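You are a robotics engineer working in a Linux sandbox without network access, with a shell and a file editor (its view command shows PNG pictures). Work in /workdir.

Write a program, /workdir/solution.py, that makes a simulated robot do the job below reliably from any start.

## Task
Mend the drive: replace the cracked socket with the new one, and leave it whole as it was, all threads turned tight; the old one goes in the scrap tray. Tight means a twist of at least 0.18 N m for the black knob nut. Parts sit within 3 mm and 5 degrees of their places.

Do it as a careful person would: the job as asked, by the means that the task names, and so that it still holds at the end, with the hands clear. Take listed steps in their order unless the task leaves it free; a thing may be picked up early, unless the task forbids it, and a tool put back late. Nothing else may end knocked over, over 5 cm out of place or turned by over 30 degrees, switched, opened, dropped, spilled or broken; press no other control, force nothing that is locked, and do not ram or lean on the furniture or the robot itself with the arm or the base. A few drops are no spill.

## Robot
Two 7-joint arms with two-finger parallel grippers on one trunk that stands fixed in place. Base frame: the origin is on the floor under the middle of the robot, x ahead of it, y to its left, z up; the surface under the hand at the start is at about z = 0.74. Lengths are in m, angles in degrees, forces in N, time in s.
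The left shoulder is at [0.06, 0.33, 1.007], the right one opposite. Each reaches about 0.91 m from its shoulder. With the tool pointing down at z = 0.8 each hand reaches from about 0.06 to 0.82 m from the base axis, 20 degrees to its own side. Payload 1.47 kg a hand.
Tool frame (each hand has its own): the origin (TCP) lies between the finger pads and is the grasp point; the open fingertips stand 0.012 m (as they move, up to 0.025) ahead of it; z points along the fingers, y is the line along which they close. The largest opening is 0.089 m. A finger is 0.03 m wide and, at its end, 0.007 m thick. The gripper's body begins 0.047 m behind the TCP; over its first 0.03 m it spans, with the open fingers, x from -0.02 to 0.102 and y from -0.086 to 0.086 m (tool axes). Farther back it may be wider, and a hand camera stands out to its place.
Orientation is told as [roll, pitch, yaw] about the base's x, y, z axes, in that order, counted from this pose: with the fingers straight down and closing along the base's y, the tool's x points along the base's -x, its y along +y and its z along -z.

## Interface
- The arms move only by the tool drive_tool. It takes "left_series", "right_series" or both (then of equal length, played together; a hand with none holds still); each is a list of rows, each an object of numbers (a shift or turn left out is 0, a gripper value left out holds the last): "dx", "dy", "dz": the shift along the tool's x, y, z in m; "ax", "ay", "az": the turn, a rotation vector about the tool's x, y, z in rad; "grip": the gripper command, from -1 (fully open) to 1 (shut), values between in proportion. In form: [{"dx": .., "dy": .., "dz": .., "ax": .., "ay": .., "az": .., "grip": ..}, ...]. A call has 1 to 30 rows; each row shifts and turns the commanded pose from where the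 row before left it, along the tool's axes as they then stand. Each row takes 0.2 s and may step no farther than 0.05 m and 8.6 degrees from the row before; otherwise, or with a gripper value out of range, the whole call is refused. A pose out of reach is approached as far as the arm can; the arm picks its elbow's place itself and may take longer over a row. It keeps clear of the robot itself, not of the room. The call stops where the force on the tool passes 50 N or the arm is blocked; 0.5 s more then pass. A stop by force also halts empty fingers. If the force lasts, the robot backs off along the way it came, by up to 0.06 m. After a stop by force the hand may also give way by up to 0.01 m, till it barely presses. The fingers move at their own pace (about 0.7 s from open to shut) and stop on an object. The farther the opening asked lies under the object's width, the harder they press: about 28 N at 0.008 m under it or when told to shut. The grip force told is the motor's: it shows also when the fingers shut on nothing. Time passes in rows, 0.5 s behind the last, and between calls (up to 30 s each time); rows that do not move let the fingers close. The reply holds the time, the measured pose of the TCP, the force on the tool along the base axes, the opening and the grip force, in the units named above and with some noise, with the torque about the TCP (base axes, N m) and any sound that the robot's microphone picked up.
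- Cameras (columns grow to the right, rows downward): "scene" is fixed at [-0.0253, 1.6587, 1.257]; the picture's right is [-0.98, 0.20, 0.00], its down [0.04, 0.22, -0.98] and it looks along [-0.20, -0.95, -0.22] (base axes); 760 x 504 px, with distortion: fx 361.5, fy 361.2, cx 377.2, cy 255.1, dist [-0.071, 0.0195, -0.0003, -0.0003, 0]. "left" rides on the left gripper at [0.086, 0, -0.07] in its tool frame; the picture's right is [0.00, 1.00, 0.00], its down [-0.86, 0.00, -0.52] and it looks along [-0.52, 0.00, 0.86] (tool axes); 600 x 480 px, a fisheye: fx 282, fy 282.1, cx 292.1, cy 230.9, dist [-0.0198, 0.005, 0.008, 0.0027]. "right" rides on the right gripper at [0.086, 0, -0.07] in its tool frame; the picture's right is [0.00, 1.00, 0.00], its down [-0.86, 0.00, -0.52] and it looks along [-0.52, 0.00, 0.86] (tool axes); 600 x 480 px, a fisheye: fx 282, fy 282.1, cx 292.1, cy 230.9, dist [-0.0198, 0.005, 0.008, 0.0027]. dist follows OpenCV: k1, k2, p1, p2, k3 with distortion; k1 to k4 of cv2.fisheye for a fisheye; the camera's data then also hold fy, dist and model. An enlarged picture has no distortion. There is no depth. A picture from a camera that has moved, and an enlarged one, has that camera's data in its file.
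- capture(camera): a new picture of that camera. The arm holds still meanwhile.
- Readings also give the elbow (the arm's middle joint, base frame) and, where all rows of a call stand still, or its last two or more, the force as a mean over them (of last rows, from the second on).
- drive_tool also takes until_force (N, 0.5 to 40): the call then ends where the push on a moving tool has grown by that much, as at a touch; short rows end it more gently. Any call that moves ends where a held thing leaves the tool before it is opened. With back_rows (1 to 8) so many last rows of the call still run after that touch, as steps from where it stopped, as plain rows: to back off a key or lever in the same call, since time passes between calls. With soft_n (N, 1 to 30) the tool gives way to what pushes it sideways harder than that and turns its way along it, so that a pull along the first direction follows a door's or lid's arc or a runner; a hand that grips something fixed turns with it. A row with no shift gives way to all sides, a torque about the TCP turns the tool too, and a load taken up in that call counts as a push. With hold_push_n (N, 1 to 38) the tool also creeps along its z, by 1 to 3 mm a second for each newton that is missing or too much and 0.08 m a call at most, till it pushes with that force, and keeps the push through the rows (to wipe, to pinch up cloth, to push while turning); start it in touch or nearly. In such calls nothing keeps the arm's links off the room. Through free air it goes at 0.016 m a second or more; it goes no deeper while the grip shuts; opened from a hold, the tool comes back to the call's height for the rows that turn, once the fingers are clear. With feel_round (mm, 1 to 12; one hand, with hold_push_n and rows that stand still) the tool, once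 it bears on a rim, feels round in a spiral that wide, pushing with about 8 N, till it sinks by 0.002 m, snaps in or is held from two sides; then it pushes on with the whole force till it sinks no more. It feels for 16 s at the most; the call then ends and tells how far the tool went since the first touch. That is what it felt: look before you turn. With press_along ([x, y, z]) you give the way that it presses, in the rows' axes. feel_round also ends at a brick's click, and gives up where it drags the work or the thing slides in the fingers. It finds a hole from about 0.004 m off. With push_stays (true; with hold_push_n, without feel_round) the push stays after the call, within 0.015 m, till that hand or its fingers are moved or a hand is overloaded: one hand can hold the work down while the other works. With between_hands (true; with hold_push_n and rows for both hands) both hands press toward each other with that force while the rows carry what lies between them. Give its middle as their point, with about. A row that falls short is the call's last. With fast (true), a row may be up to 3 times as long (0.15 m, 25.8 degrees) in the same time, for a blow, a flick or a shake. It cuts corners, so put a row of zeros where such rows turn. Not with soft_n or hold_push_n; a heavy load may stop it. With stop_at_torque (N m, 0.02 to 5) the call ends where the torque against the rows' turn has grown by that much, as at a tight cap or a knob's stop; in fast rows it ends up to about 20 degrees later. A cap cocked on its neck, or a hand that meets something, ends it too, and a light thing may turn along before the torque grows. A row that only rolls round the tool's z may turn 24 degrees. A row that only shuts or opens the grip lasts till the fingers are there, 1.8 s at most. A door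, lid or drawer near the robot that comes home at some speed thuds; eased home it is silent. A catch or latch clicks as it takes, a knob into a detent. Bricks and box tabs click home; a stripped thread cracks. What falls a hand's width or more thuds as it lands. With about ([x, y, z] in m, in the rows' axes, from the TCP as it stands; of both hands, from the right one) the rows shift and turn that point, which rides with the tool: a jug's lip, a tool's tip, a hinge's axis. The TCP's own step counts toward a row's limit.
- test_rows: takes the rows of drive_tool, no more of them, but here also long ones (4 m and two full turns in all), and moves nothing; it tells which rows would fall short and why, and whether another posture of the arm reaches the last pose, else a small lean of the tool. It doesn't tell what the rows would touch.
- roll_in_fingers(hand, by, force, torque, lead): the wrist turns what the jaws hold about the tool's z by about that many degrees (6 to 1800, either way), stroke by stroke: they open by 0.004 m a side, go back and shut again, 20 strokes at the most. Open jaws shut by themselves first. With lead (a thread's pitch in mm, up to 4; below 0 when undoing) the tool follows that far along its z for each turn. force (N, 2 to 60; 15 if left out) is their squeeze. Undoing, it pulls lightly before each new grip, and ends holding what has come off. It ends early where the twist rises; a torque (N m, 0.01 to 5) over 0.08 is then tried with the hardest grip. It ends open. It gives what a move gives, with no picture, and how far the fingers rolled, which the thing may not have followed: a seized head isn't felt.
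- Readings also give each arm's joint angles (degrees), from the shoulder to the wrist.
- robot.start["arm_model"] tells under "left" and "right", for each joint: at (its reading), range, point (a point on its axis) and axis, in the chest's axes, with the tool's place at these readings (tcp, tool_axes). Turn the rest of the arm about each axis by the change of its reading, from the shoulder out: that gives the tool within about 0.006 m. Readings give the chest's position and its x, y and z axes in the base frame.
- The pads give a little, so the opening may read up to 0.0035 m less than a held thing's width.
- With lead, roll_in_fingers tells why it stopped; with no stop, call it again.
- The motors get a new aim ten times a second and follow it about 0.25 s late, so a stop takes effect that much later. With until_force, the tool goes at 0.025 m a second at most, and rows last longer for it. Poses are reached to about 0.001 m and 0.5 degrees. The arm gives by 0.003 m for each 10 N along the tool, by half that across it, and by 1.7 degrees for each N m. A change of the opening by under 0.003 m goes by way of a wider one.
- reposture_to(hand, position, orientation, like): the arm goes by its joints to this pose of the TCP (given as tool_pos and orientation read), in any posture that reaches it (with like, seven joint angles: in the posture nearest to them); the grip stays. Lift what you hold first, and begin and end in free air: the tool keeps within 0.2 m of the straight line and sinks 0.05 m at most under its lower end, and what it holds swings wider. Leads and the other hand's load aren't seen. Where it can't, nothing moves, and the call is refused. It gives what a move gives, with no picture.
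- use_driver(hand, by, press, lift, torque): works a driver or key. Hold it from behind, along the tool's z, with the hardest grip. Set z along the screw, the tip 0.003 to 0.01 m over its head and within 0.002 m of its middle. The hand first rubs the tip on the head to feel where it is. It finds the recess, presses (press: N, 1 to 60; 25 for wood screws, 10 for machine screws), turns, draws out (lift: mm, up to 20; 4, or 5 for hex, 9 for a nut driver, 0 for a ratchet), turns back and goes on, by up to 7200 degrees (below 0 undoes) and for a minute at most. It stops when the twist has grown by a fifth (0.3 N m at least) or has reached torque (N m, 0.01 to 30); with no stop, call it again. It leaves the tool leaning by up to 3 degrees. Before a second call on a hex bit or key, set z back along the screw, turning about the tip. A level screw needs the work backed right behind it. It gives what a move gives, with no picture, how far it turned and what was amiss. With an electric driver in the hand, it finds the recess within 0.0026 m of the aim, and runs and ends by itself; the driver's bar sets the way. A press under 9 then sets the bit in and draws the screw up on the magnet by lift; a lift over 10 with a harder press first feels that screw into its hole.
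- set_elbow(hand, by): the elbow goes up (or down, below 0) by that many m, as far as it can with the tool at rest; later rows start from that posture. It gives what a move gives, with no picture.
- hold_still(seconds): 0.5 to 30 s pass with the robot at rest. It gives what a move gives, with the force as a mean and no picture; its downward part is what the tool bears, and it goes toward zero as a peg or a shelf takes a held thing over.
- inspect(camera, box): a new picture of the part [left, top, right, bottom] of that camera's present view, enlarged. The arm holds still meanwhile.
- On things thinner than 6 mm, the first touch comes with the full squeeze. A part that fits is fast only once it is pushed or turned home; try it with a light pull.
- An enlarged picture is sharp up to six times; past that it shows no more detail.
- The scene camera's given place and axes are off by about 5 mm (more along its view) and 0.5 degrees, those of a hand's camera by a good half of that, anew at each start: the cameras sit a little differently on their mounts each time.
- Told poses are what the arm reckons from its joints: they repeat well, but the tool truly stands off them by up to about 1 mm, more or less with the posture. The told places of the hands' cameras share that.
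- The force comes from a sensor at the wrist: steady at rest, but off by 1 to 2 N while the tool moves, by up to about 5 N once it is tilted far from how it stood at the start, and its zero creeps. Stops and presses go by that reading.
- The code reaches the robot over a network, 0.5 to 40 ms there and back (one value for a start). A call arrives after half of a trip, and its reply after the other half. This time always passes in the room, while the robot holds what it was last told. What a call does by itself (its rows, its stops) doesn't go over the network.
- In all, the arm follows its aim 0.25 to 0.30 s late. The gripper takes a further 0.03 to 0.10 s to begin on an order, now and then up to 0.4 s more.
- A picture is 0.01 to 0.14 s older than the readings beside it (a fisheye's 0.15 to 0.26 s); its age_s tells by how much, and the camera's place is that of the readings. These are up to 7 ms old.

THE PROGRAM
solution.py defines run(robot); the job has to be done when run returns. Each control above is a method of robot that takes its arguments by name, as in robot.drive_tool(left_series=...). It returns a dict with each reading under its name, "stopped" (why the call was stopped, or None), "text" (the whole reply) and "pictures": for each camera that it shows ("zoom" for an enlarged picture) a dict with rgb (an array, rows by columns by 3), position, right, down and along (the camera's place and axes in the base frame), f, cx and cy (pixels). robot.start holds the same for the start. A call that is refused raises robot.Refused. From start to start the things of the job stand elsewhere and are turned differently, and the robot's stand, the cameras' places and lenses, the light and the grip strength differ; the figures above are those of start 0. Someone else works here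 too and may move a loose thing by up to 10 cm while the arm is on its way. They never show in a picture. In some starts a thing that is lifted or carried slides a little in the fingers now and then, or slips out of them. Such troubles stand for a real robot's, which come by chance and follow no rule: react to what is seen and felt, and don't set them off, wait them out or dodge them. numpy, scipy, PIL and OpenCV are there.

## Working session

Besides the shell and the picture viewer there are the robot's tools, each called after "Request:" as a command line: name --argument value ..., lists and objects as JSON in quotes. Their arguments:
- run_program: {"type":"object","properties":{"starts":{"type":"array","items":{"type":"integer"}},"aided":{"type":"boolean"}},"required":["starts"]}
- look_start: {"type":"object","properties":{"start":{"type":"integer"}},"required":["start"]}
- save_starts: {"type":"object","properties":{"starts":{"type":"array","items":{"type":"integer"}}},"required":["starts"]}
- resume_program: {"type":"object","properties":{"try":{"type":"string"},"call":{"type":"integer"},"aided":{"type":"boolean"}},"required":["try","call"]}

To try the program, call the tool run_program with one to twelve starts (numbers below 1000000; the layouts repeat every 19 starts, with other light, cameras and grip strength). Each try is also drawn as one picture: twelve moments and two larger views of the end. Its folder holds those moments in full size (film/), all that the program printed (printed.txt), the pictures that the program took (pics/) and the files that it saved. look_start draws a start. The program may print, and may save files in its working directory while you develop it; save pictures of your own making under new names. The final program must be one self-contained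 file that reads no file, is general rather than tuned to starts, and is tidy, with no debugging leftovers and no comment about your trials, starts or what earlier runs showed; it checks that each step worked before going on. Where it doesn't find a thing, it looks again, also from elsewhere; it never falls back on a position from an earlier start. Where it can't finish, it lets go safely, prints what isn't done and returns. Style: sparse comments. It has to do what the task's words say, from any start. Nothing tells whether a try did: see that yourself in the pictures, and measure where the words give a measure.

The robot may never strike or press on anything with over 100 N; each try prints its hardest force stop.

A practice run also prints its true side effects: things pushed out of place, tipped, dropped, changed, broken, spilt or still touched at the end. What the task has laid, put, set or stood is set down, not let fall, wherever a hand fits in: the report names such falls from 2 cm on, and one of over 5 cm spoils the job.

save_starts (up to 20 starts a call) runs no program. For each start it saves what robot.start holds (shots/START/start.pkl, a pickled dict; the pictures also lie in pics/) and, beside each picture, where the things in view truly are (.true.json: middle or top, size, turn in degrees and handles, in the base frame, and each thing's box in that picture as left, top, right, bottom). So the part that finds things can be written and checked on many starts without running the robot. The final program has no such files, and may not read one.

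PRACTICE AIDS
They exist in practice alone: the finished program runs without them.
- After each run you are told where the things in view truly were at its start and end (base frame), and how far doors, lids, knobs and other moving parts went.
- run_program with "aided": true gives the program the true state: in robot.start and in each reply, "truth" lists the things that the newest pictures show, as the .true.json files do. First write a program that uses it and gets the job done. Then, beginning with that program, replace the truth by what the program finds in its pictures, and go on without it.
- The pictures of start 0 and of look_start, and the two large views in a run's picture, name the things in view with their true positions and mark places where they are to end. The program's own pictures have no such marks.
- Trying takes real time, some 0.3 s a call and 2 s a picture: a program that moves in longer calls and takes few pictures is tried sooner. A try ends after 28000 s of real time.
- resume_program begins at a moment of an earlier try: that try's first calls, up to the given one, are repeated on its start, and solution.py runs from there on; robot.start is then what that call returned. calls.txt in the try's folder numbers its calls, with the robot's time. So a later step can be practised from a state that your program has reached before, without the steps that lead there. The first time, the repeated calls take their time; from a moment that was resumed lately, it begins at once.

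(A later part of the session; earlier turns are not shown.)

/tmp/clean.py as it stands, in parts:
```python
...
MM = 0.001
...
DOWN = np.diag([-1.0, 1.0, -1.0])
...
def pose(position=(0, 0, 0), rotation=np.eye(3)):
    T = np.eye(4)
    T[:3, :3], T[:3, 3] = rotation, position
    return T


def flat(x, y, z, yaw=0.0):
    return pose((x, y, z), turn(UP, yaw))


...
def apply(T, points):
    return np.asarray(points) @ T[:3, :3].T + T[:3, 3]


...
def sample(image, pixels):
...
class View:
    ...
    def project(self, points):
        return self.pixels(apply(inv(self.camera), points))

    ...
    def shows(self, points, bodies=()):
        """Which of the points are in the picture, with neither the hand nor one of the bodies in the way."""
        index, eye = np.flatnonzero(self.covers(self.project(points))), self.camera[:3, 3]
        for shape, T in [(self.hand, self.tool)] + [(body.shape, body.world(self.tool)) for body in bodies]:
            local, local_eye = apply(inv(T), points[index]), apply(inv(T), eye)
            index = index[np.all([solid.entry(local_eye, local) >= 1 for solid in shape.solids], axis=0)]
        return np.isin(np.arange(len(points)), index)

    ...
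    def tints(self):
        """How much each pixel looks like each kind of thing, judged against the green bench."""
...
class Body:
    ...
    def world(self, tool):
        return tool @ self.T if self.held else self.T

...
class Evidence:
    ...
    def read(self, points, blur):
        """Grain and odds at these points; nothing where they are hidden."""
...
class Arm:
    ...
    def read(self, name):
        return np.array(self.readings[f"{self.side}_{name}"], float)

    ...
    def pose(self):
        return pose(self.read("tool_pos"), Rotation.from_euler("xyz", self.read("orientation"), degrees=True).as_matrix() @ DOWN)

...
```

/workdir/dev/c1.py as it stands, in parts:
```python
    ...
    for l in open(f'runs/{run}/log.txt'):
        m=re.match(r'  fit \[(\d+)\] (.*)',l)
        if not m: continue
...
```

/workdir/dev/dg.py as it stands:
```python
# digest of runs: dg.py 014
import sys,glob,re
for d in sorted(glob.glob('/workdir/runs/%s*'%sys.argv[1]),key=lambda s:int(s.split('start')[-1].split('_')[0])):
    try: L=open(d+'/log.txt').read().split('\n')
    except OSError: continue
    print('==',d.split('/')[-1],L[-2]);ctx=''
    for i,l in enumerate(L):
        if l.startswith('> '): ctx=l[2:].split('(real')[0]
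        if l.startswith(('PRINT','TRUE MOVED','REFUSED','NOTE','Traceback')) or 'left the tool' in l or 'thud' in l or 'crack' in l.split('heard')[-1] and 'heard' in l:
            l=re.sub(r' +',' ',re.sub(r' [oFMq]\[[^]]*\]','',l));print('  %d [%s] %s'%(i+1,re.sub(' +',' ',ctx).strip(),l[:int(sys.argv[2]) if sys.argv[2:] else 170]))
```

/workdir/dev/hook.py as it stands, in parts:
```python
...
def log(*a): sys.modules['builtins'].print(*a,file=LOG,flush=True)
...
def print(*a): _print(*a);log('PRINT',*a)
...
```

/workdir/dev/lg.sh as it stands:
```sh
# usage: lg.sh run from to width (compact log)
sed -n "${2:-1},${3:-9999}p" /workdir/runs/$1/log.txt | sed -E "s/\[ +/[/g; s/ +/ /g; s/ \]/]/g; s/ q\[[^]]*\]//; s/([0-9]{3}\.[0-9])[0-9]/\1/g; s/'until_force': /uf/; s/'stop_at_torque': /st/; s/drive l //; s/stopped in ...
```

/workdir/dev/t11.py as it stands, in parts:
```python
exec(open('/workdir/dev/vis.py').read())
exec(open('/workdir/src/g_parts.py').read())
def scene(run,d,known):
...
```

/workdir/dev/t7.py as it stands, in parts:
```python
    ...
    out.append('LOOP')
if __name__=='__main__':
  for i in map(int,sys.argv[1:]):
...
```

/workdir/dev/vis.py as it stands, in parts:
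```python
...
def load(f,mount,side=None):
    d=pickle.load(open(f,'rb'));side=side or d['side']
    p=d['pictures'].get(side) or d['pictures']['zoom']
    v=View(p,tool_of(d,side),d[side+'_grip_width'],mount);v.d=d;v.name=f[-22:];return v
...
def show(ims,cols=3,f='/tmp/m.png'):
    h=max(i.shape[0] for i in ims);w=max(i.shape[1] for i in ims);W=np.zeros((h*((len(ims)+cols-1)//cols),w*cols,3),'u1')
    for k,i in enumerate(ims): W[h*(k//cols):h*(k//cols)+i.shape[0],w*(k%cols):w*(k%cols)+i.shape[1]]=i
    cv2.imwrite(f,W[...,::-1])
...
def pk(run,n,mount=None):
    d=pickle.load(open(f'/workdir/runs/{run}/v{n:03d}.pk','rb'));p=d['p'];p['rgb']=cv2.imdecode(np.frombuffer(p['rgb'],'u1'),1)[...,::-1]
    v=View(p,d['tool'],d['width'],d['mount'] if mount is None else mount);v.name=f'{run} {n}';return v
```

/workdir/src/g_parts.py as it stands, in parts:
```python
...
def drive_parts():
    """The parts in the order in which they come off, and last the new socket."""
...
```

```bash
cd /workdir && python3 dev/dg.py 019 200 | sed -n '/start123/,$p' | grep -v "no hand can" | awk '!(/located True spring/ && n++>3) && !(/located True (first|second)/ && m++>4)' | cut -c1-210; NOM=1 bash dev/lg.sh 019_start123 410 456 230 | grep -v -E "repos|n[356] p"
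```

```text
== 019_start123 END real 1967
  278 [park left] NOTE forced drop keeper row 2 from z130 D [ 44. 61. 130.]
  279 [park left] PRINT keeper: it slipped out of the fingers
  302 [recover] NOTE located True keeper [787.85 256.96 742.61] y-172.6 t2.3 m0.90 {[0.787, 0.257, 0.75] y7.0 t180 z[0.74, 0.76]} loc038
  347 [install left new socket] NOTE forced drop new socket row 9 from z94 D [187. 32. 94.]
  348 [install left new socket] PRINT new socket: it slipped out of the fingers
  371 [recover] NOTE located True new socket [559.72 24.39 768.12] y-151.4 t3.3 m0.82 {[0.56, 0.025, 0.778] y-151.0 t4 z[0.765, 0.792]} loc052
  419 [park left]  c336 drive l t576 n13 p[723.6 402.7 813.3] w0.0 stopped in row 9 (left hand): the held thing left the tool 
  420 [park left] PRINT keeper: it slipped out of the fingers
  443 [recover] NOTE located True keeper [774.32 293. 741.36] y-166.5 t0.7 m0.97 {[0.774, 0.294, 0.75] y13.0 t180 z[0.74, 0.76]} loc067
  452 [pick left keeper lean 1 w22] PRINT keeper: the fingers met something on the way to it
  474 [recover] NOTE located True keeper [774.67 293.06 742.16] y-166.5 t1.1 m0.97 {[0.774, 0.294, 0.75] y13.0 t180 z[0.74, 0.76]} loc074
  576 [push_home left] PRINT spring pack: it does not sit right
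  599 [park left]  c460 drive l t786 n8 p[577.7 346.9 898.4] w20.4 heard: thud
  601 [park left] NOTE forced drop spring pack row 4 from z123 D [-78. -67. 137.]
  602 [park left] PRINT spring pack: it slipped out of the fingers
  625 [recover] NOTE located True spring pack [533.57 346.97 742.33] y-90.8 t0.8 m0.76 {[0.533, 0.347, 0.747] y-91.0 t90 z[0.74, 0.754]} loc101
  647 [recover] NOTE located True spring pack [533.24 346.93 742.02] y-90.9 t0.7 m0.77 {[0.533, 0.347, 0.747] y-91.0 t90 z[0.74, 0.754]} loc107
  669 [recover] NOTE located True spring pack [533.2 347.25 741.71] y-91.1 t1.2 m0.77 {[0.533, 0.347, 0.747] y-91.0 t90 z[0.74, 0.754]} loc113
  691 [recover] NOTE located True spring pack [533.27 346.86 742.14] y-90.9 t0.4 m0.78 {[0.533, 0.347, 0.747] y-91.0 t90 z[0.74, 0.754]} loc119
  869 [recover] PRINT Stopped: the spring pack could not be moved. Not done: fit the spring pack; fit the guard; fit the second knob nut; fit the first knob nut.
== 019_start124 END real 2105
  286 [park left]  c234 drive l t410 n15 p[579.1 466.3 892.6] w31.0 heard: thud
  288 [park left] NOTE forced drop keeper row 11 from z121 D [-274. 32. 120.]
  289 [park left] PRINT keeper: it slipped out of the fingers
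  312 [recover] NOTE located True keeper [620.24 428.97 740.76] y-67.9 t1.1 m0.96 {[0.62, 0.43, 0.75] y-68.0 t0 z[0.74, 0.76]} loc038
  481 [install left spring pack]  c369 drive l t626 n9 p[486.9 216.9 914.5] w20.9 heard: thud
  483 [install left spring pack] NOTE forced drop spring pack row 5 from z147 D [-35. -85. 147.]
  484 [install left spring pack] PRINT spring pack: it slipped out of the fingers
  556 [install left guard] NOTE forced drop guard row 13 from z161 D [ -1. 2. 160.]
  557 [install left guard] PRINT guard: it slipped out of the fingers
  578 [recover] NOTE located True guard [573.27 232.99 858.2 ] y-72.2 t0.5 m0.83 {[0.573, 0.233, 0.872] y-72.0 t0 z[0.857, 0.887]} loc091
  631 [install left second knob nut] NOTE forced drop second knob nut row 7 from z68 D [228. -62. 69.]
  632 [install left second knob nut] PRINT second knob nut: it slipped out of the fingers
  655 [recover] NOTE located True second knob nut [516.3 -15.81 745.52] y43.2 t0.3 m0.79 {[0.521, 0.386, 0.75] y35.0 t0 z[0.74, 0.76]} {[0.516, -0.015, 0.754] y38.0 t0 z[0.744, 0.764]} loc106
  677 [recover] NOTE located True second knob nut [516.54 -15.97 745.61] y43.2 t0.4 m0.81 {[0.521, 0.386, 0.75] y35.0 t0 z[0.74, 0.76]} {[0.516, -0.015, 0.754] y38.0 t0 z[0.744, 0.764]} loc112
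  699 [recover] NOTE located True second knob nut [516.3 -15.78 745.54] y43.5 t0.5 m0.79 {[0.521, 0.386, 0.75] y35.0 t0 z[0.74, 0.76]} {[0.516, -0.015, 0.754] y38.0 t0 z[0.744, 0.764]} loc118
  721 [recover] NOTE located True second knob nut [516.51 -16.03 745.27] y43.7 t0.6 m0.82 {[0.521, 0.386, 0.75] y35.0 t0 z[0.74, 0.76]} {[0.516, -0.015, 0.754] y38.0 t0 z[0.744, 0.764]} loc124
  743 [recover] NOTE located True second knob nut [516.68 -15.36 745.07] y43.6 t0.8 m0.79 {[0.521, 0.386, 0.75] y35.0 t0 z[0.74, 0.76]} {[0.516, -0.015, 0.754] y38.0 t0 z[0.744, 0.764]} loc130
  921 [recover] PRINT Stopped: the second knob nut could not be moved. Not done: fit the second knob nut; fit the first knob nut.
== 019_start126 END real 1222
  205 [park left]  c177 drive l t333 n12 p[483.7 261.4 812.5] w45.2 heard: thud
  207 [park left] NOTE forced drop guard row 8 from z38 D [ -73. -129. 39.]
  208 [park left] PRINT guard: it slipped out of the fingers
  231 [recover] NOTE located True guard [497.9 246.11 740.02] y-119.4 t0.6 m0.85 {[0.497, 0.247, 0.754] y-119.0 t0 z[0.74, 0.769]} loc023
  338 [scrap right cracked socket] PRINT cracked socket: the scrap tray is not where it was
  489 [install left spring pack] NOTE forced drop spring pack row 9 from z140 D [ 43. 16. 140.]
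  490 [install left spring pack] PRINT spring pack: it slipped out of the fingers
  534 [park left] PRINT spring pack: something is in the way where it is to be put down
  539 [park left] PRINT spring pack: the left hand was stopped in row 6 (left hand): the arm was blocked; the commanded pose is now the measured one
  544 [park left] PRINT spring pack: the left hand was stopped in row 4 (left hand): the arm was blocked; the commanded pose is now the measured one
  552 [park left] PRINT spring pack: something is in the way where it is to be put down
  562 [park left] PRINT spring pack: the left hand fell short of its aim
  565 [recover] PRINT spring pack: the left hand fell short of its aim
  568 [recover] PRINT spring pack: the left hand fell short of its aim
  571 [recover] PRINT spring pack: the left hand fell short of its aim
  574 [recover] PRINT spring pack: the left hand fell short of its aim
  577 [recover] PRINT spring pack: the left hand fell short of its aim
  580 [recover] PRINT spring pack: the left hand fell short of its aim
  583 [recover] PRINT spring pack: the left hand fell short of its aim
  586 [recover] PRINT spring pack: the left hand fell short of its aim
  587 [recover] PRINT Stopped: the spring pack could not be moved. Not done: fit the spring pack; fit the guard; fit the second knob nut; fit the first knob nut.
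  590 [recover] PRINT Clearing the hands: the left hand fell short of its aim
  593 [recover] PRINT Clearing the hands: the left hand fell short of its aim
  596 [recover] PRINT Clearing the hands: the left hand fell short of its aim
  599 [recover] PRINT Clearing the hands: the left hand fell short of its aim
 c330 t569 n16 {uf5.0} p[778.2 254.3 766.1] o[-0.1 27.9 -172.7] F[-0.7 0. 0.8] w79.9 
 fit [60] keeper m0.96 [785.6 256.0 740.2] y-172.7 t0.2 d[-1.22 0.26 0.23 0.03 -0.24 -0.1] | 
 true {[0.787, 0.257, 0.75] y7.0 t180}
 c332 t570 n2 p[777.2 254.5 766.3] o[-0.1 27.9 -172.7] F[-0.7 0. 0.5] w79.9 
 c333 t572 n1 p[777.3 254.6 766.4] o[-0.1 27.9 -172.6] F[-0.61 0.15 0.65] w68.0 
 c334 t574 n5 {uf15} p[777.5 254.8 781.1] o[-0.1 27.9 -172.7] F[-0.7 0.2 0.6] w68.0 
 fit [61] keeper m0.95 [-4.98 0.12 27.71] r[0. -27. -0.2] d[-0.11 0.42 0.41 0.14 0.85 -0.15] | 
 true {[0.787, 0.257, 0.765] y8.0 t180}
> park left (real 976)
 c336 t576 n13 p[723.6 402.7 813.3] o[-0.2 27.4 -156.3] F[-1.3 0.4 1.2] w0.0 row 9 the held thing left the tool 
PRINT keeper: it slipped out of the fingers
> recover (real 979)
 c337 t577 n1 p[724.2 404.9 812.6] o[-0.2 27.4 -156.3] F[-0.7 0.46 0.59] w8.0 
 c340 t581 n1 p[711. 399.3 980.3] o[-0.2 27.4 -156.4] F[-0.72 0.33 0.53] w74.8 
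 search [62, 63, 64] s3.39 [774.7 292.9 739.9] y12.9 t1.7; s3.39 [774.7 292.7 739.7] y12.9 t1.7; 7s
 c351 t602 n4 p[755.5 281.9 906.1] o[0.1 -0.3 62.5] F[-0.4 -0.1 -0.3] w74.8 
 c355 t608 n4 p[756.4 299.2 904.8] o[-0.1 -0.1 177.3] F[0. 0.1 0.] w74.8 
 c359 t614 n4 p[756.7 316.5 904.9] o[0. 0. -67.5] F[-0.2 0. -0.4] w74.8 
 search [65, 66, 67] s3.86 [774.6 293.1 741.3] y13.6 t1.5; s3.86 [774.6 293.0 741.3] y13.6 t1.6; 6s
 settle True m0.97 [774.3 293. 741.3] y13.5 t0.7
NOTE located True keeper [774.3 293. 741.3] y-166.5 t0.7 m0.97 {[0.774, 0.294, 0.75] y13.0 t180} loc067
> pick left keeper lean 1 w22 (real 1039)
 c364 t629 n1 p[771. 293.3 842.2] o[-0.7 -0.4 103.2] F[-0.39 0.23 -0.07] w40.0 
 fit [68] keeper m0.98 [774.0 293.3 741.2] y-166.5 t0.7 d[-0.27 0.36 -0.13 -0.02 -0. 0.03] | 
 true {[0.774, 0.294, 0.75] y13.0 t180}
 c366 t633 n17 {uf5.0} p[773.9 292.4 775.5] o[-0.3 0.6 103.7] F[-0.4 0.2 -0.1] w40.0 row 17 TOUCH 
PRINT keeper: the fingers met something on the way to it
> recover (real 1057)
 c367 t635 n4 p[773.9 292. 806.3] o[-0.3 0.6 103.7] F[-0.3 0. 0.2] w40.0 
 c368 t637 n7 p[735.6 294.4 979.9] o[-0.3 0.6 103.7] F[-0.3 0.3 -0.1] w40.0 
 c369 t638 n1 p[735.6 294.5 979.9] o[-0.3 0.6 103.7] F[-0.25 0.19 -0.01] w74.8 
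```

```bash
cd /workdir && NOM=1 bash dev/lg.sh 019_start123 475 490 200 | grep -v -E "repos|true"; echo; NOM=1 bash dev/lg.sh 019_start123 548 598 230 | grep -v -E "repos"; grep -o "'name': 'drive leaf[^}]*}" -m1 -r runs/019_start123/log.txt; python3 - <<'E'
import pickle,glob
for f in sorted(glob.glob('/workdir/runs/019_start123/v0*.pk')):
    t=pickle.load(open(f,'rb'))['truth'];t=t if isinstance(t,list) else t['things']
    x=[a for a in t if 'leaf' in a['name']]
    if x and f[-6:-3] in('001','060','068','075','099'): print(f[-7:],x)
E
```

```text
> pick left keeper lean 1 w22 (real 1117)
 c390 t678 n3 p[733.7 283.4 980.5] o[-0.1 0. 62.8] F[-0.4 0.4 -0.1] w74.8 
 c392 t682 n6 p[771.8 293. 842.1] o[-0.7 0. 103.1] F[-0.2 0.3 -0.1] w74.8 
 c393 t683 n1 p[771.7 292.5 842.1] o[-0.9 -0.5 103.1] F[-0.17 0.28 -0.05] w40.0 
 fit [75] keeper m0.96 [774.2 293.2 741.9] y-166.5 t1.1 d[-0.41 0.19 -0.2 -0.02 -0. 0.] | 
 c395 t687 n17 {uf5.0} p[774.3 292.7 772.2] o[-0.1 0.3 103.7] F[-1.2 0.2 1.4] w40.0 
 fit [76] keeper m1.00 [773.7 293.5 741.0] y-166.4 t0.1 d[-0.46 0.34 1.06 0.07 -0.06 0.08] | 
 c397 t688 n2 p[774.1 293.9 770.1] o[0.1 -0.4 103.7] F[-1. 0.2 0.3] w40.0 
 c398 t690 n1 p[774.1 293.8 770.1] o[0.1 -0.4 103.7] F[-0.32 0.19 0.07] w22.0 
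 c399 t691 n5 {uf15} p[771.9 293.6 784.5] o[0.1 -0.4 103.7] F[-0.2 0.2 -0.5] w22.0 
 fit [77] keeper m1.00 [-0.14 0.44 29.38] r[-0. 0.2 -90.4] d[-0.48 0.15 -0.72 0.06 -0.36 -0.57] | 
> install left keeper (real 1141)

 true {[0.596, 0.476, 0.762] y-172.0 t0}
> install left spring pack (real 1234)
 c440 t756 n12 p[548.4 233.5 914.2] o[0.1 0.3 -112.2] F[-0.2 0.5 0.] w11.2 
 fit [90] spring pack m0.21 [-0.53 0.59 26.9] r[0.2 -0.1 0.7] d[-0.33 0.02 -0.13 0.01 0.28 0.06] | drive m0.72 [604.4 240.5 739.9] y-112.3 t0.1 d[-0.19 0.11 0.09 0.05 -0.01 0.05] | 
 true {[0.549, 0.235, 0.894] y-112.0 t23} {[0.598, 0.245, 0.805] y-112.0 t0}
 fit [90] spring pack m0.40 [-1.16 0.18 27.54] r[0.3 0.3 3.8] d[0.08 0.63 0.51 0.07 0.72 -0.76] | 
 true {[0.549, 0.235, 0.894] y-112.0 t23}
 fit [90] spring pack m0.50 [12.23 0.44 35.82] r[1.8 17.9 3.1] d[0.15 0.31 -0.15 0.07 0.37 0.26] | 
 true {[0.549, 0.235, 0.894] y-112.0 t23}
 fit [90] spring pack m0.60 [28.33 0.26 43.43] r[1.4 23.9 2.7] d[0.03 0.27 0.5 0.04 0.31 -0.19] | 
 true {[0.549, 0.235, 0.894] y-112.0 t23}
 c442 t760 n11 {uf5.0} p[546. 225.6 925.3] o[0.4 -24. -109.8] F[0.36 -0.09 -0.33] w11.2 
 fit [91] spring pack m0.33 [28.87 0.28 43.63] r[1.4 23.7 2.7] d[0.54 0.02 0.2 0.01 -0.23 0.03] | drive m0.82 [604.5 241.1 740.1] y-112.3 t0.1 d[0.05 0.53 0.15 -0.02 0.03 0.02] | 
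 true {[0.544, 0.219, 0.907] y-110.0 t33} {[0.598, 0.245, 0.805] y-112.0 t0}
 fit [91] spring pack m0.52 [26.01 -0.59 44.45] r[1.5 24.8 3.2] d[-0.32 0.16 1.02 0.05 0.97 0.46] | 
 true {[0.544, 0.219, 0.907] y-110.0 t33}
 fit [91] spring pack m0.58 [16.11 -0.52 37.79] r[0.9 11.9 2.1] d[0.14 0.22 -0.05 0.03 0.03 -0.41] | 
 true {[0.544, 0.219, 0.907] y-110.0 t33}
 fit [91] spring pack m0.69 [25.74 1.17 24.76] r[1.1 17.9 2.5] d[0.22 -0.08 -0.49 -0.03 -0.04 -0.1] | 
 true {[0.544, 0.219, 0.907] y-110.0 t33}
 c444 t763 n6 p[542.5 218.6 903.1] o[0.5 -17.7 -109.9] F[0.2 0.2 -0.2] w11.2 
> push_home left (real 1249)
 c445 t765 n10 {uf8} p[543.2 218.7 888.2] o[0.5 -17.7 -110.4] F[-1.9 0.6 5.3] w11.2 
 c446 t768 n10 {uf12} p[545. 219.4 887.3] o[1.1 -17.7 -110.7] F[-3.3 0.4 14.5] w11.2 
 c447 t769 n1 p[544.9 219.5 887.3] o[1.1 -17.7 -110.7] F[0.37 0.05 0.19] w28.0 
 c448 t771 n6 p[550.5 239.7 944.9] o[0.2 -17.9 -110.4] F[0.4 -0.1 -0.2] w28.0 
 fit [92] drive m0.82 [604.7 241.3 740.1] y-112.3 t0.1 d[0.2 0.24 -0.02 0.04 -0.03 -0.03] | spring pack m0.48 [552.9 234.6 855.8] y-111.8 t0.7 d[0.41 -0.08 -0.11 0.02 0.01 0.92] | 
 true {[0.598, 0.245, 0.805] y-112.0 t0} {[0.543, 0.216, 0.864] y-110.0 t22}
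PRINT spring pack: it does not sit right
> recover (real 1259)
 c450 t773 n4 p[553.5 248.1 973.3] o[0.2 -17.9 -110.4] F[0.3 0.2 -0.4] w28.0 
 c451 t774 n2 p[553.3 248.1 979.6] o[0.1 -17.9 -110.4] F[0.7 -0.1 -0.1] w28.0 
> pick left spring pack lean 0 w12 (real 1262)
 c452 t775 n4 p[552.8 234.4 953.5] o[0.2 0.2 -111.7] F[0. 0.5 0.2] w28.0 
 c453 t776 n1 p[552.9 234.6 953.5] o[0.2 0.2 -111.7] F[-0.06 0.41 -0.01] w28.0 
 fit [93] drive m0.77 [604.7 240.7 740.1] y-112.4 t0.1 d[0. -0.57 0.01 0.05 -0.05 -0.07] | spring pack m0.49 [553.2 234.5 855.9] y-111.4 t0.0 d[0.25 -0.05 0.1 -0.04 0.02 0.36] | 
 true {[0.598, 0.245, 0.805] y-112.0 t0} {[0.543, 0.216, 0.864] y-110.0 t22}
 c455 t780 n16 {uf5.0} p[552.9 234.6 882.7] o[0.1 0.2 -111.2] F[-0.1 0.4 0.] w28.0 
 fit [94] spring pack m0.61 [552.9 234.5 856.1] y-111.4 t0.0 d[-0.25 -0.08 0.23 -0.01 -0.01 0.02] | 
 true {[0.543, 0.216, 0.864] y-110.0 t22}
 c457 t782 n1 p[553. 234.5 882.8] o[-0.3 0.1 -111.2] F[-0.23 0.36 0.04] w14.8 
 c458 t783 n6 {uf15} p[553.3 234.4 905.3] o[-0.3 0.1 -111.2] F[0. 0.5 -0.4] w14.8 
 fit [95] spring pack m0.39 [-0.27 0.29 26.75] r[-0.3 -0.3 -0.2] d[-0.22 0.19 -0.14 0.03 -0.17 -0.46] | 
 true {[0.544, 0.216, 0.887] y-117.0 t21}
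 fit [95] spring pack m0.56 [-3.26 0.08 27.14] r[-0.4 0.9 -2.] d[-1.21 -0.02 0.25 -0.04 1.05 -0.17] | 
 true {[0.544, 0.216, 0.887] y-117.0 t21}
 fit [95] spring pack m0.58 [9.34 0.06 15.13] r[-0.8 15.4 -1.1] d[0.02 -0.04 0.01 0.02 0.47 0.72] | 
 true {[0.544, 0.216, 0.887] y-117.0 t21}
 fit [95] spring pack m0.70 [-4.86 0.09 22.8] r[-0.1 41.9 0.3] d[0.16 -0. -0.14 0.01 -0.02 -0.03] | 
 true {[0.544, 0.216, 0.887] y-117.0 t21}
> park left (real 1275)
v001.pk [{'name': 'drive leaflet', 'centre': [0.906, 0.126, 0.873], 'size': [0.42, 0.193, 0.265], 'yaw': -86.0, 'tilt': 0, 'foot_top_z': [0.74, 1.005]}]
v060.pk [{'name': 'drive leaflet', 'centre': [0.906, 0.126, 0.873], 'size': [0.42, 0.193, 0.265], 'yaw': -86.0, 'tilt': 0, 'foot_top_z': [0.74, 1.005]}]
v068.pk [{'name': 'drive leaflet', 'centre': [0.906, 0.126, 0.873], 'size': [0.42, 0.193, 0.265], 'yaw': -86.0, 'tilt': 0, 'foot_top_z': [0.74, 1.005]}]
v075.pk [{'name': 'drive leaflet', 'centre': [0.909, 0.125, 0.873], 'size': [0.42, 0.193, 0.265], 'yaw': -86.0, 'tilt': 0, 'foot_top_z': [0.74, 1.005]}]
v099.pk [{'name': 'drive leaflet', 'centre': [0.91, 0.125, 0.873], 'size': [0.42, 0.193, 0.265], 'yaw': -87.0, 'tilt': 0, 'foot_top_z': [0.74, 1.005]}]
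```

```bash
cd /workdir && python3 dev/pv.py 019_start123 j60 j62 j68 j75 2>&1 | tail -3; cat dev/pv.py
```

```text
    if a[0]=='j': im=cv2.imread('/workdir/runs/%s/v%03d.jpg'%(sys.argv[1],int(a[1:])))[...,::-1]
                     ~~~~~~~~~~~~~~~~~~~~~~~~~~~~~~~~~~~~~~~~~~~~~~~~~~~~~~~~~~~~~~~~~^^^^^^^^^^
TypeError: 'NoneType' object is not subscriptable
# pv.py run n n n ... : show saved views (raw, or the fitted overlay with j prefix)
exec(open('/workdir/dev/vis.py').read())
ims=[]
for a in sys.argv[2:]:
    if a[0]=='j': im=cv2.imread('/workdir/runs/%s/v%03d.jpg'%(sys.argv[1],int(a[1:])))[...,::-1]
    else: im=overlay(pk(sys.argv[1],int(a)),[])
    ims.append(cv2.resize(im,None,fx=420/im.shape[0],fy=420/im.shape[0],interpolation=cv2.INTER_AREA))
show(ims,3)
```

```bash
cd /workdir && python3 dev/pv.py 019_start123 j89 j90 j91 j92 j94 j95 2>&1 | tail -3; NOM=1 bash dev/lg.sh 019_start123 535 549 230 | grep -v -E "repos"
```

```text
> pick left spring pack lean 0 w12 (real 1218)
 c430 t741 n3 p[621.6 280.8 979.9] o[-0.1 -0.3 -112.1] F[-0.1 0.1 0.] w69.6 
 c432 t745 n6 p[595.7 475. 837.7] o[-0.3 0.1 -172.5] F[-0.4 0.3 -0.1] w69.6 
 c433 t746 n1 p[595.9 475.2 837.8] o[-0.3 0.1 -172.4] F[-0.23 0.32 -0.05] w27.6 
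 fit [87] spring pack m0.80 [596. 475.0 740.0] y-172.1 t0.0 d[-0.08 0.23 0.03 -0. 0.01 0.11] | 
 true {[0.596, 0.476, 0.747] y-172.0 t0}
 c435 t750 n16 {uf5.0} p[595.6 475.5 767.] o[0.2 0. -171.9] F[-0.2 0.4 0.1] w27.6 
 fit [88] spring pack m0.87 [595.8 475.0 740.4] y-172.2 t0.2 d[-0.19 0.01 0.42 -0.03 0.21 -0.12] | 
 true {[0.596, 0.476, 0.747] y-172.0 t0}
 c437 t752 n1 p[595.6 475.5 767.2] o[0.2 0. -171.9] F[-0.23 0.42 -0.03] w11.2 
 c438 t753 n5 {uf15} p[595.5 475.4 782.6] o[0.2 0. -171.9] F[-0.2 0.2 -0.1] w11.2 
 fit [89] spring pack m0.79 [-0.2 0.57 27.03] r[0.2 -0.4 0.6] d[-0.35 0.19 -0.17 0.04 -0.39 0.4] | 
 true {[0.596, 0.476, 0.762] y-172.0 t0}
> install left spring pack (real 1234)
```

View /tmp/m.png

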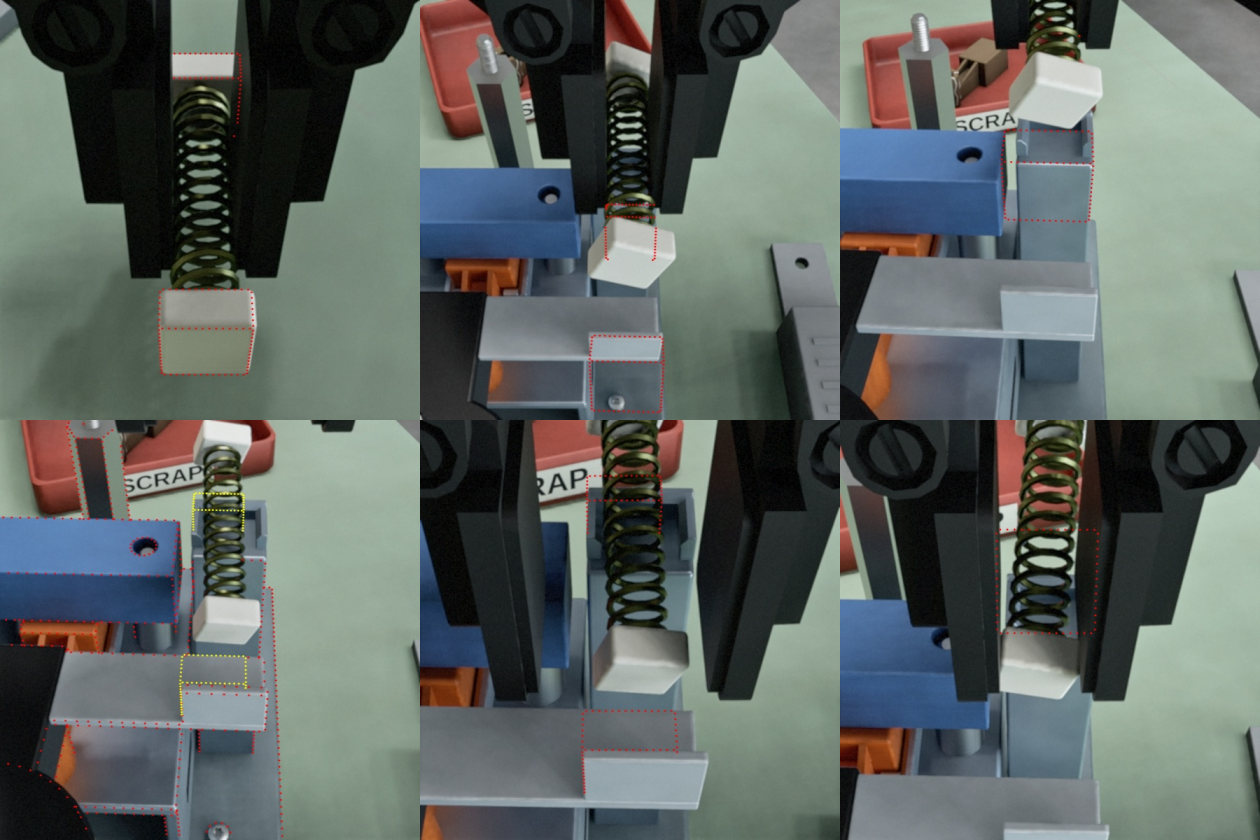

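```bash
cd /workdir && cat dev/vis.py; cat > dev/t15.py <<'E'
exec(open('/workdir/dev/vis.py').read())
exec(open('/workdir/src/g_parts.py').read())
import re,collections
P={p.name:p for p in drive_parts()}
def fits(run):
    mount={}
    for l in open(f'/workdir/runs/{run}/log.txt'):
        m=re.match(r'  fit \[(\d+)\] (.*)',l)
        if not m: continue
        for seg in m.group(2).split('|'):
            h=re.match(r'\s*([a-z ]+) m([\d.]+) \[(.*?)\] (?:r\[(.*?)\]|y(\S+) t(\S+))',seg)
            if not h or h.group(1) not in P: continue
            p=P[h.group(1)];pos=np.array(h.group(3).split(),float)*MM
            if h.group(4): p.held=True;p.T=pose(pos,Rotation.from_euler('xyz',np.array(h.group(4).split(),float),degrees=True).as_matrix()@DOWN)
            elif float(h.group(6))<3: p.held=False;p.T=flat(*pos,float(h.group(5)))
            else: continue
            yield int(m.group(1)),p,float(h.group(2))
def colour(v,p):
    pts=apply(p.world(v.tool),p.shape.filling);pts=pts[v.shows(pts)]
    return (np.max([sample(v.tints[t],v.project(pts)) for t in p.tints],0).mean() if len(pts) else np.nan),len(pts)
if __name__=='__main__':
  S=collections.defaultdict(list)
  for run in sys.argv[1:]:
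    for n,p,m in fits(run):
        v=pk(run,n);c,k=colour(v,p);S[p.name.replace('first ','').replace('second ',''),p.held].append((m,c,k))
        if m<.62 or not c>.6: print(run,n,p.name,p.held,'m%.2f c%.2f n%d'%(m,c,k))
  for k,a in sorted(S.items()): a=np.array(a);print(k,len(a),'m',np.percentile(a[:,0],[0,5,50]).round(2),'c',np.nanpercentile(a[:,1],[0,5,50]).round(2),'n',np.percentile(a[:,2],[0,50]))
E
python3 dev/t15.py $(ls runs | grep -E "^01[89]")
```

```text
import pickle,glob,os,sys,time
for f in ['a_head','b_solid','c_parts','d_view','e_find']:
    if os.path.exists(f'/workdir/src/{f}.py'): exec(compile(open(f'/workdir/src/{f}.py').read(),f,'exec'))
np.set_printoptions(precision=2,suppress=True,linewidth=200)
def tool_of(d,side): return pose(d[side+'_tool_pos'],Rotation.from_euler('xyz',d[side+'_orientation'],degrees=True).as_matrix()@DOWN)
def load(f,mount,side=None):
    d=pickle.load(open(f,'rb'));side=side or d['side']
    p=d['pictures'].get(side) or d['pictures']['zoom']
    v=View(p,tool_of(d,side),d[side+'_grip_width'],mount);v.d=d;v.name=f[-22:];return v
def overlay(v,bodies,z=1,grip=False):
    im=(255*(v.rgb/255)**0.7).astype('u1');im=cv2.resize(im,None,fx=z,fy=z,interpolation=cv2.INTER_CUBIC)
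    cols=[(255,0,0),(255,255,0),(0,255,255),(255,0,255),(0,255,0),(255,128,0),(128,128,255),(255,255,255)]
    for i,b in enumerate(bodies):
        if not hasattr(b.shape,'points'): continue
        P,_=v.outline(b,bodies)
        for u in (v.project(apply(b.world(v.tool),P))+.5)*z-.5: cv2.circle(im,(int(u[0]*16),int(u[1]*16)),14,cols[i%8],-1,cv2.LINE_AA,4)
    if grip:
        for s in v.hand.solids:
            for a,b,*_ in s.edges():
                u=v.project(apply(v.tool,np.linspace(a,b,12)))*z
                if np.abs(u).max()<3000: cv2.polylines(im,[u.astype('i4')],False,(0,255,0))
    im=np.ascontiguousarray(im[::-1,::-1]);cv2.putText(im,getattr(v,'name',''),(3,14),0,.45,(255,255,0))
    return im
def show(ims,cols=3,f='/tmp/m.png'):
    h=max(i.shape[0] for i in ims);w=max(i.shape[1] for i in ims);W=np.zeros((h*((len(ims)+cols-1)//cols),w*cols,3),'u1')
    for k,i in enumerate(ims): W[h*(k//cols):h*(k//cols)+i.shape[0],w*(k%cols):w*(k%cols)+i.shape[1]]=i
    cv2.imwrite(f,W[...,::-1])
def pstr(T): return '%s yaw %.2f tilt %.2f'%(T[:3,3]*1000,yaw_of(T),tilt_of(T))
def ortho(v,T,z,xr,yr,res=0.2):
    xs=np.arange(*xr,res);ys=np.arange(*yr,res)[::-1]
    X=np.stack([*np.meshgrid(xs,ys),np.full((len(ys),len(xs)),z)],-1)*MM
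    u=v.project(apply(T,X)).astype('f4')
    im=cv2.remap((255*(v.rgb/255)**0.7).astype('u1'),u,None,cv2.INTER_LINEAR)
    for x in range(int(np.ceil(xr[0]/10))*10,int(xr[1]),10):
        i=int(round((x-xr[0])/res));im[::4,i]=(255,0,0);cv2.putText(im,str(x),(i+2,10),0,.35,(255,255,0))
    for y in range(int(np.ceil(yr[0]/10))*10,int(yr[1]),10):
        i=int(round((ys[0]-y)/res))
        if 0<=i<len(ys): im[i,::4]=(255,0,0);cv2.putText(im,str(y),(0,i-2),0,.35,(255,255,0))
    return im

import json
def shot(i):
    d=pickle.load(open(f'/workdir/shots/{i}/start.pkl','rb'));L={}
    for c in ('left','right','scene'):
        for f in glob.glob(f'/workdir/shots/{i}/pics/*_{c}.true.json'):
            for t in (lambda j: j if isinstance(j,list) else j['things'])(json.load(open(f))):
                if 'centre' in t: L[t['name']]=flat(*t['centre'][:2],.74,t['yaw'])
    V=[View(d['pictures'][s],tool_of(d,s),d[s+'_grip_width'],np.zeros(6)) for s in ('left','right')]
    for v,s in zip(V,'LR'): v.name=f'{i}{s}';v.d=d
    if 'drive frame' in L: L['drive frame']=L['drive frame']@flat(0,.007,0)
    return V,L
SEATS=dict(socket=(29.3,0,76.4),keeper=(47.85,0,96.8),motor=(-42.2,0,12.4),spring=(27.5,-48.05,117.6),guard=(0,0,117.9))
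def whole(): return joined([(frame_shape(),np.eye(4))]+[(globals()[n+'_shape'](),pose(np.array(c)*MM)) for n,c in SEATS.items()]+[(nut_shape(),flat(x,0,.1238)) for x in (.105,-.105)])
def pk(run,n,mount=None):
    d=pickle.load(open(f'/workdir/runs/{run}/v{n:03d}.pk','rb'));p=d['p'];p['rgb']=cv2.imdecode(np.frombuffer(p['rgb'],'u1'),1)[...,::-1]
    v=View(p,d['tool'],d['width'],d['mount'] if mount is None else mount);v.name=f'{run} {n}';return v
018_start100 30 keeper False m0.97 c0.59 n50
018_start100 43 cracked socket False m0.61 c0.79 n50
018_start100 55 keeper False m0.98 c0.52 n50
018_start100 60 motor True m0.36 c0.98 n50
018_start101 12 second knob nut True m0.43 c1.00 n50
018_start101 33 keeper True m0.99 c0.52 n50
018_start101 41 cracked socket True m0.61 c0.89 n50
018_start101 53 keeper True m0.91 c0.53 n50
018_start102 42 cracked socket True m0.49 c0.91 n50
018_start102 43 cracked socket False m0.57 c0.74 n50
018_start103 12 second knob nut True m0.58 c1.00 n50
018_start103 40 new socket False m0.26 c0.78 n50
018_start103 79 second knob nut True m0.61 c1.00 n50
018_start104 39 cracked socket False m0.60 c0.87 n50
018_start104 41 new socket False m0.88 c0.45 n50
018_start104 42 new socket True m0.84 c0.58 n50
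018_start106 41 cracked socket True m0.56 c0.92 n50
018_start106 43 cracked socket False m0.59 c0.87 n50
018_start106 45 new socket False m0.96 c0.50 n50
018_start106 48 new socket True m0.80 c0.44 n50
018_start106 49 new socket True m0.84 c0.51 n50
018_start106 86 first knob nut True m0.57 c1.00 n50
018_start106 86 first knob nut True m0.58 c1.00 n50
018_start106 86 first knob nut True m0.60 c1.00 n50
018_start106 86 first knob nut True m0.60 c1.00 n50
019_start120 12 second knob nut True m0.50 c0.99 n50
019_start120 41 cracked socket True m0.50 c0.91 n50
019_start120 52 new socket False m0.86 c0.06 n50
019_start120 53 new socket True m0.87 c0.45 n50
019_start120 55 new socket True m0.85 c0.57 n50
019_start120 56 new socket True m0.88 c0.36 n50
019_start120 57 new socket False m0.91 c0.54 n50
019_start120 67 keeper True m0.89 c0.60 n50
019_start121 40 keeper True m0.92 c0.59 n50
019_start121 79 keeper True m0.99 c0.56 n50
019_start121 80 keeper True m0.93 c0.55 n49
019_start121 81 keeper True m0.93 c0.56 n49
019_start122 12 second knob nut True m0.61 c0.97 n50
019_start122 13 second knob nut True m0.52 c1.00 n50
019_start122 18 guard True m0.14 c0.92 n50
019_start122 18 guard True m0.11 c0.92 n50
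019_start122 18 guard True m0.28 c0.94 n50
019_start122 39 cracked socket False m0.61 c0.82 n50
019_start122 41 new socket False m0.91 c0.40 n50
019_start122 59 spring pack False m0.01 c0.00 n50
019_start122 103 second knob nut True m0.60 c0.99 n50
019_start123 43 cracked socket False m0.55 c0.82 n50
019_start123 90 spring pack True m0.21 c0.72 n48
019_start123 90 spring pack True m0.40 c0.68 n50
019_start123 90 spring pack True m0.50 c0.25 n50
019_start123 90 spring pack True m0.60 c0.46 n50
019_start123 91 spring pack True m0.33 c0.36 n50
019_start123 91 spring pack True m0.52 c0.35 n50
019_start123 91 spring pack True m0.58 c0.28 n36
019_start123 91 spring pack True m0.69 c0.28 n35
019_start123 92 spring pack False m0.48 c0.23 n50
019_start123 93 spring pack False m0.49 c0.21 n50
019_start123 94 spring pack False m0.61 c0.23 n50
019_start123 95 spring pack True m0.39 c0.28 n50
019_start123 95 spring pack True m0.56 c0.26 n50
019_start123 95 spring pack True m0.58 c0.26 n50
019_start123 95 spring pack True m0.70 c0.48 n50
019_start124 51 keeper False m0.74 c0.03 n50
019_start124 94 guard True m0.60 c1.00 n50
019_start126 24 spring pack False m0.82 c0.54 n50
019_start126 26 spring pack True m0.87 c0.56 n47
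019_start126 86 spring pack True m0.79 c0.56 n48
('cracked socket', False) 38 m [0.55 0.59 0.76] c [0.67 0.72 0.85] n [50. 50.]
('cracked socket', True) 37 m [0.49 0.55 0.73] c [0.78 0.82 0.93] n [50. 50.]
('guard', False) 67 m [0.68 0.75 0.85] c [0.83 0.92 0.99] n [50. 50.]
('guard', True) 61 m [0.11 0.6  0.79] c [0.83 0.89 0.99] n [50. 50.]
('keeper', False) 78 m [0.74 0.94 0.98] c [0.03 0.69 0.96] n [50. 50.]
('keeper', True) 69 m [0.71 0.8  0.92] c [0.52 0.56 0.9 ] n [49. 50.]
('knob nut', False) 156 m [0.67 0.79 0.89] c [0.67 0.83 0.99] n [50. 50.]
('knob nut', True) 113 m [0.43 0.59 0.77] c [0.8 0.9 1. ] n [50. 50.]
('motor', False) 69 m [0.69 0.71 0.77] c [0.71 0.74 0.92] n [50. 50.]
('motor', True) 64 m [0.36 0.68 0.74] c [0.69 0.72 0.96] n [50. 50.]
('new socket', False) 41 m [0.26 0.79 0.87] c [0.06 0.45 0.83] n [50. 50.]
('new socket', True) 45 m [0.76 0.79 0.83] c [0.36 0.46 0.85] n [50. 50.]
('spring pack', False) 78 m [0.01 0.64 0.85] c [0.   0.49 0.89] n [50. 50.]
('spring pack', True) 73 m [0.21 0.46 0.83] c [0.25 0.28 0.86] n [35. 49.]
```

```bash
cd /workdir && cat > /tmp/a.py <<'E'
exec(open('/workdir/dev/vis.py').read())
def ref(v):
    red, green, blue = np.log(cv2.GaussianBlur(v.rgb, (0, 0), 1.0) + 4).transpose(2, 0, 1)
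    hues = np.dstack([green - (red + blue) / 2, red - blue, (red + green + blue) / 3])
    plain = hues[(np.abs(hues[..., 1]) < 0.4) & (hues[..., 2] > 3.8)]
    return np.median(plain[plain[:, 0] > np.percentile(plain[:, 0], 93) - 0.07], 0)
ims=[]
for run,n,t in (('019_start120',52,'orange'),('019_start124',51,'blue'),('019_start123',91,'cream'),('019_start126',26,'cream')):
    v=pk(run,n);print(run,n,ref(v),'wide',ref(pk(run,2)),[ref(pk(run,k)) for k in (n-3,n-2,n-1,n+1)]);ims+=[cv2.resize(v.rgb.astype('u1')[::-1,::-1],(360,360)),cv2.resize(np.dstack([v.tints[t]*255]*3).astype('u1')[::-1,::-1],(360,360))]
show(ims,4)
E
python3 /tmp/a.py
```

```text
019_start120 52 [0.21 0.01 3.96] wide [0.15 0.04 4.93] [array([0.16, 0.03, 4.83], dtype=float32), array([0.17, 0.04, 4.68], dtype=float32), array([0.16, 0.03, 4.61], dtype=float32), array([0.17, 0.03, 4.17], dtype=float32)]
019_start124 51 [0.08 0.17 4.16] wide [0.17 0.2  4.74] [array([0.17, 0.19, 4.62], dtype=float32), array([0.18, 0.2 , 4.71], dtype=float32), array([0.18, 0.2 , 4.63], dtype=float32), array([0.08, 0.17, 4.26], dtype=float32)]
019_start123 91 [ 0.15 -0.02  4.96] wide [ 0.17 -0.01  4.7 ] [array([ 0.19, -0.04,  4.35], dtype=float32), array([ 0.18, -0.03,  4.56], dtype=float32), array([ 0.16, -0.02,  4.8 ], dtype=float32), array([ 0.15, -0.02,  4.87], dtype=float32)]
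019_start126 26 [0.12 0.07 5.21] wide [0.17 0.11 4.92] [array([0.16, 0.08, 4.94], dtype=float32), array([0.12, 0.07, 5.2 ], dtype=float32), array([0.12, 0.07, 5.22], dtype=float32), array([0.2 , 0.13, 4.52], dtype=float32)]
```

View /tmp/m.png

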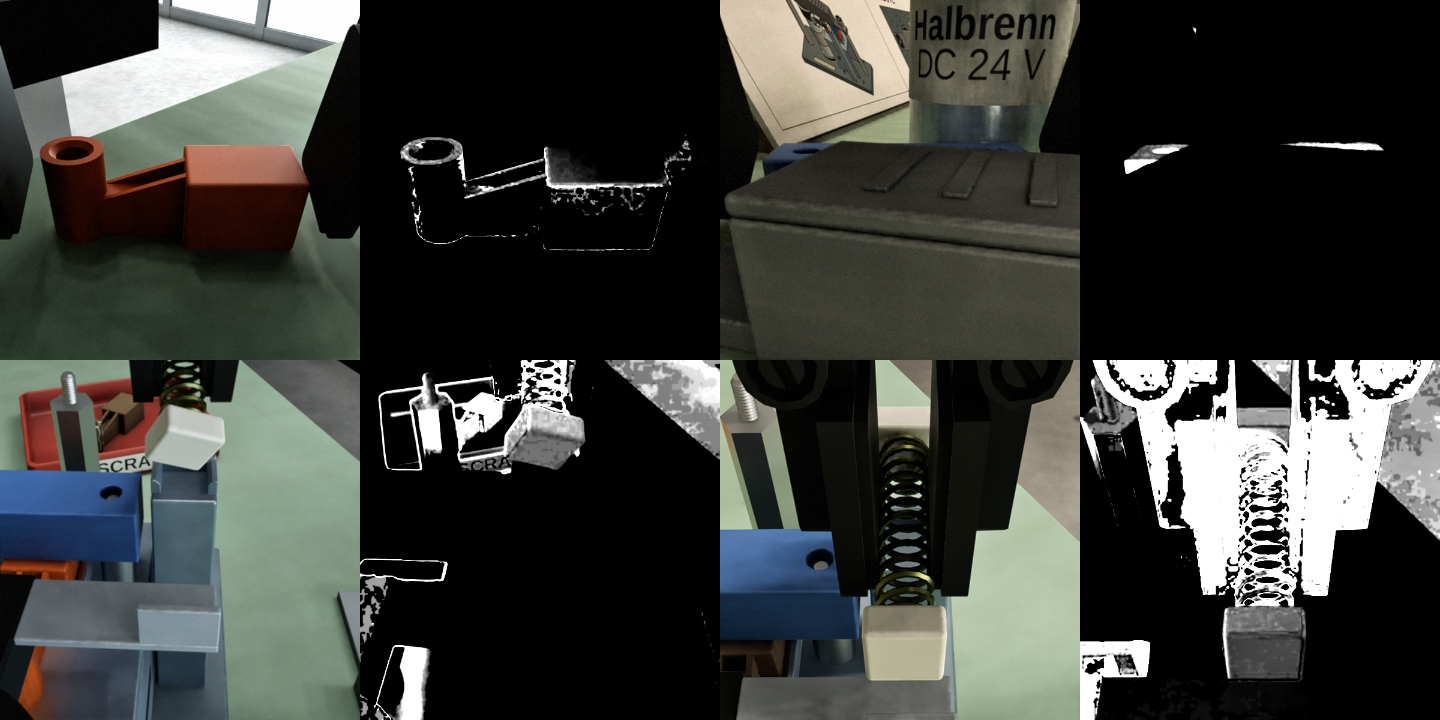

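```bash
cd /workdir && python3 dev/pv.py 019_start126 26 27 28 2 >/dev/null; grep -n "search\|located True guard" runs/019_start126/log.txt | head -4; python3 dev/pv.py 019_start126 $(grep -m2 search runs/019_start126/log.txt | tail -1 | grep -o "\[[0-9, ]*\]" | head -1 | tr -d '[],')
```

```text
220:  search [18, 19, 20] s2.92 [497.38 246.12 739.48] y-119.0 t0.4; s2.88 [497.47 245.67 739.8 ] y61.0 t0.9; 7s
229:  search [21, 22, 23] s3.03 [497.72 246.33 740.11] y-119.0 t1.0; s3.03 [497.68 246.34 740.06] y-119.0 t0.9; 7s
231:NOTE located True guard [497.9  246.11 740.02] y-119.4 t0.6 m0.85 {[0.497, 0.247, 0.754] y-119.0 t0 z[0.74, 0.769]} loc023
502:  search [76, 77, 78] s1.48 [622.04  61.48 753.97] y105.8 t175.4; s1.44 [615.35  63.78 747.87] y68.2 t94.1; 7s
```

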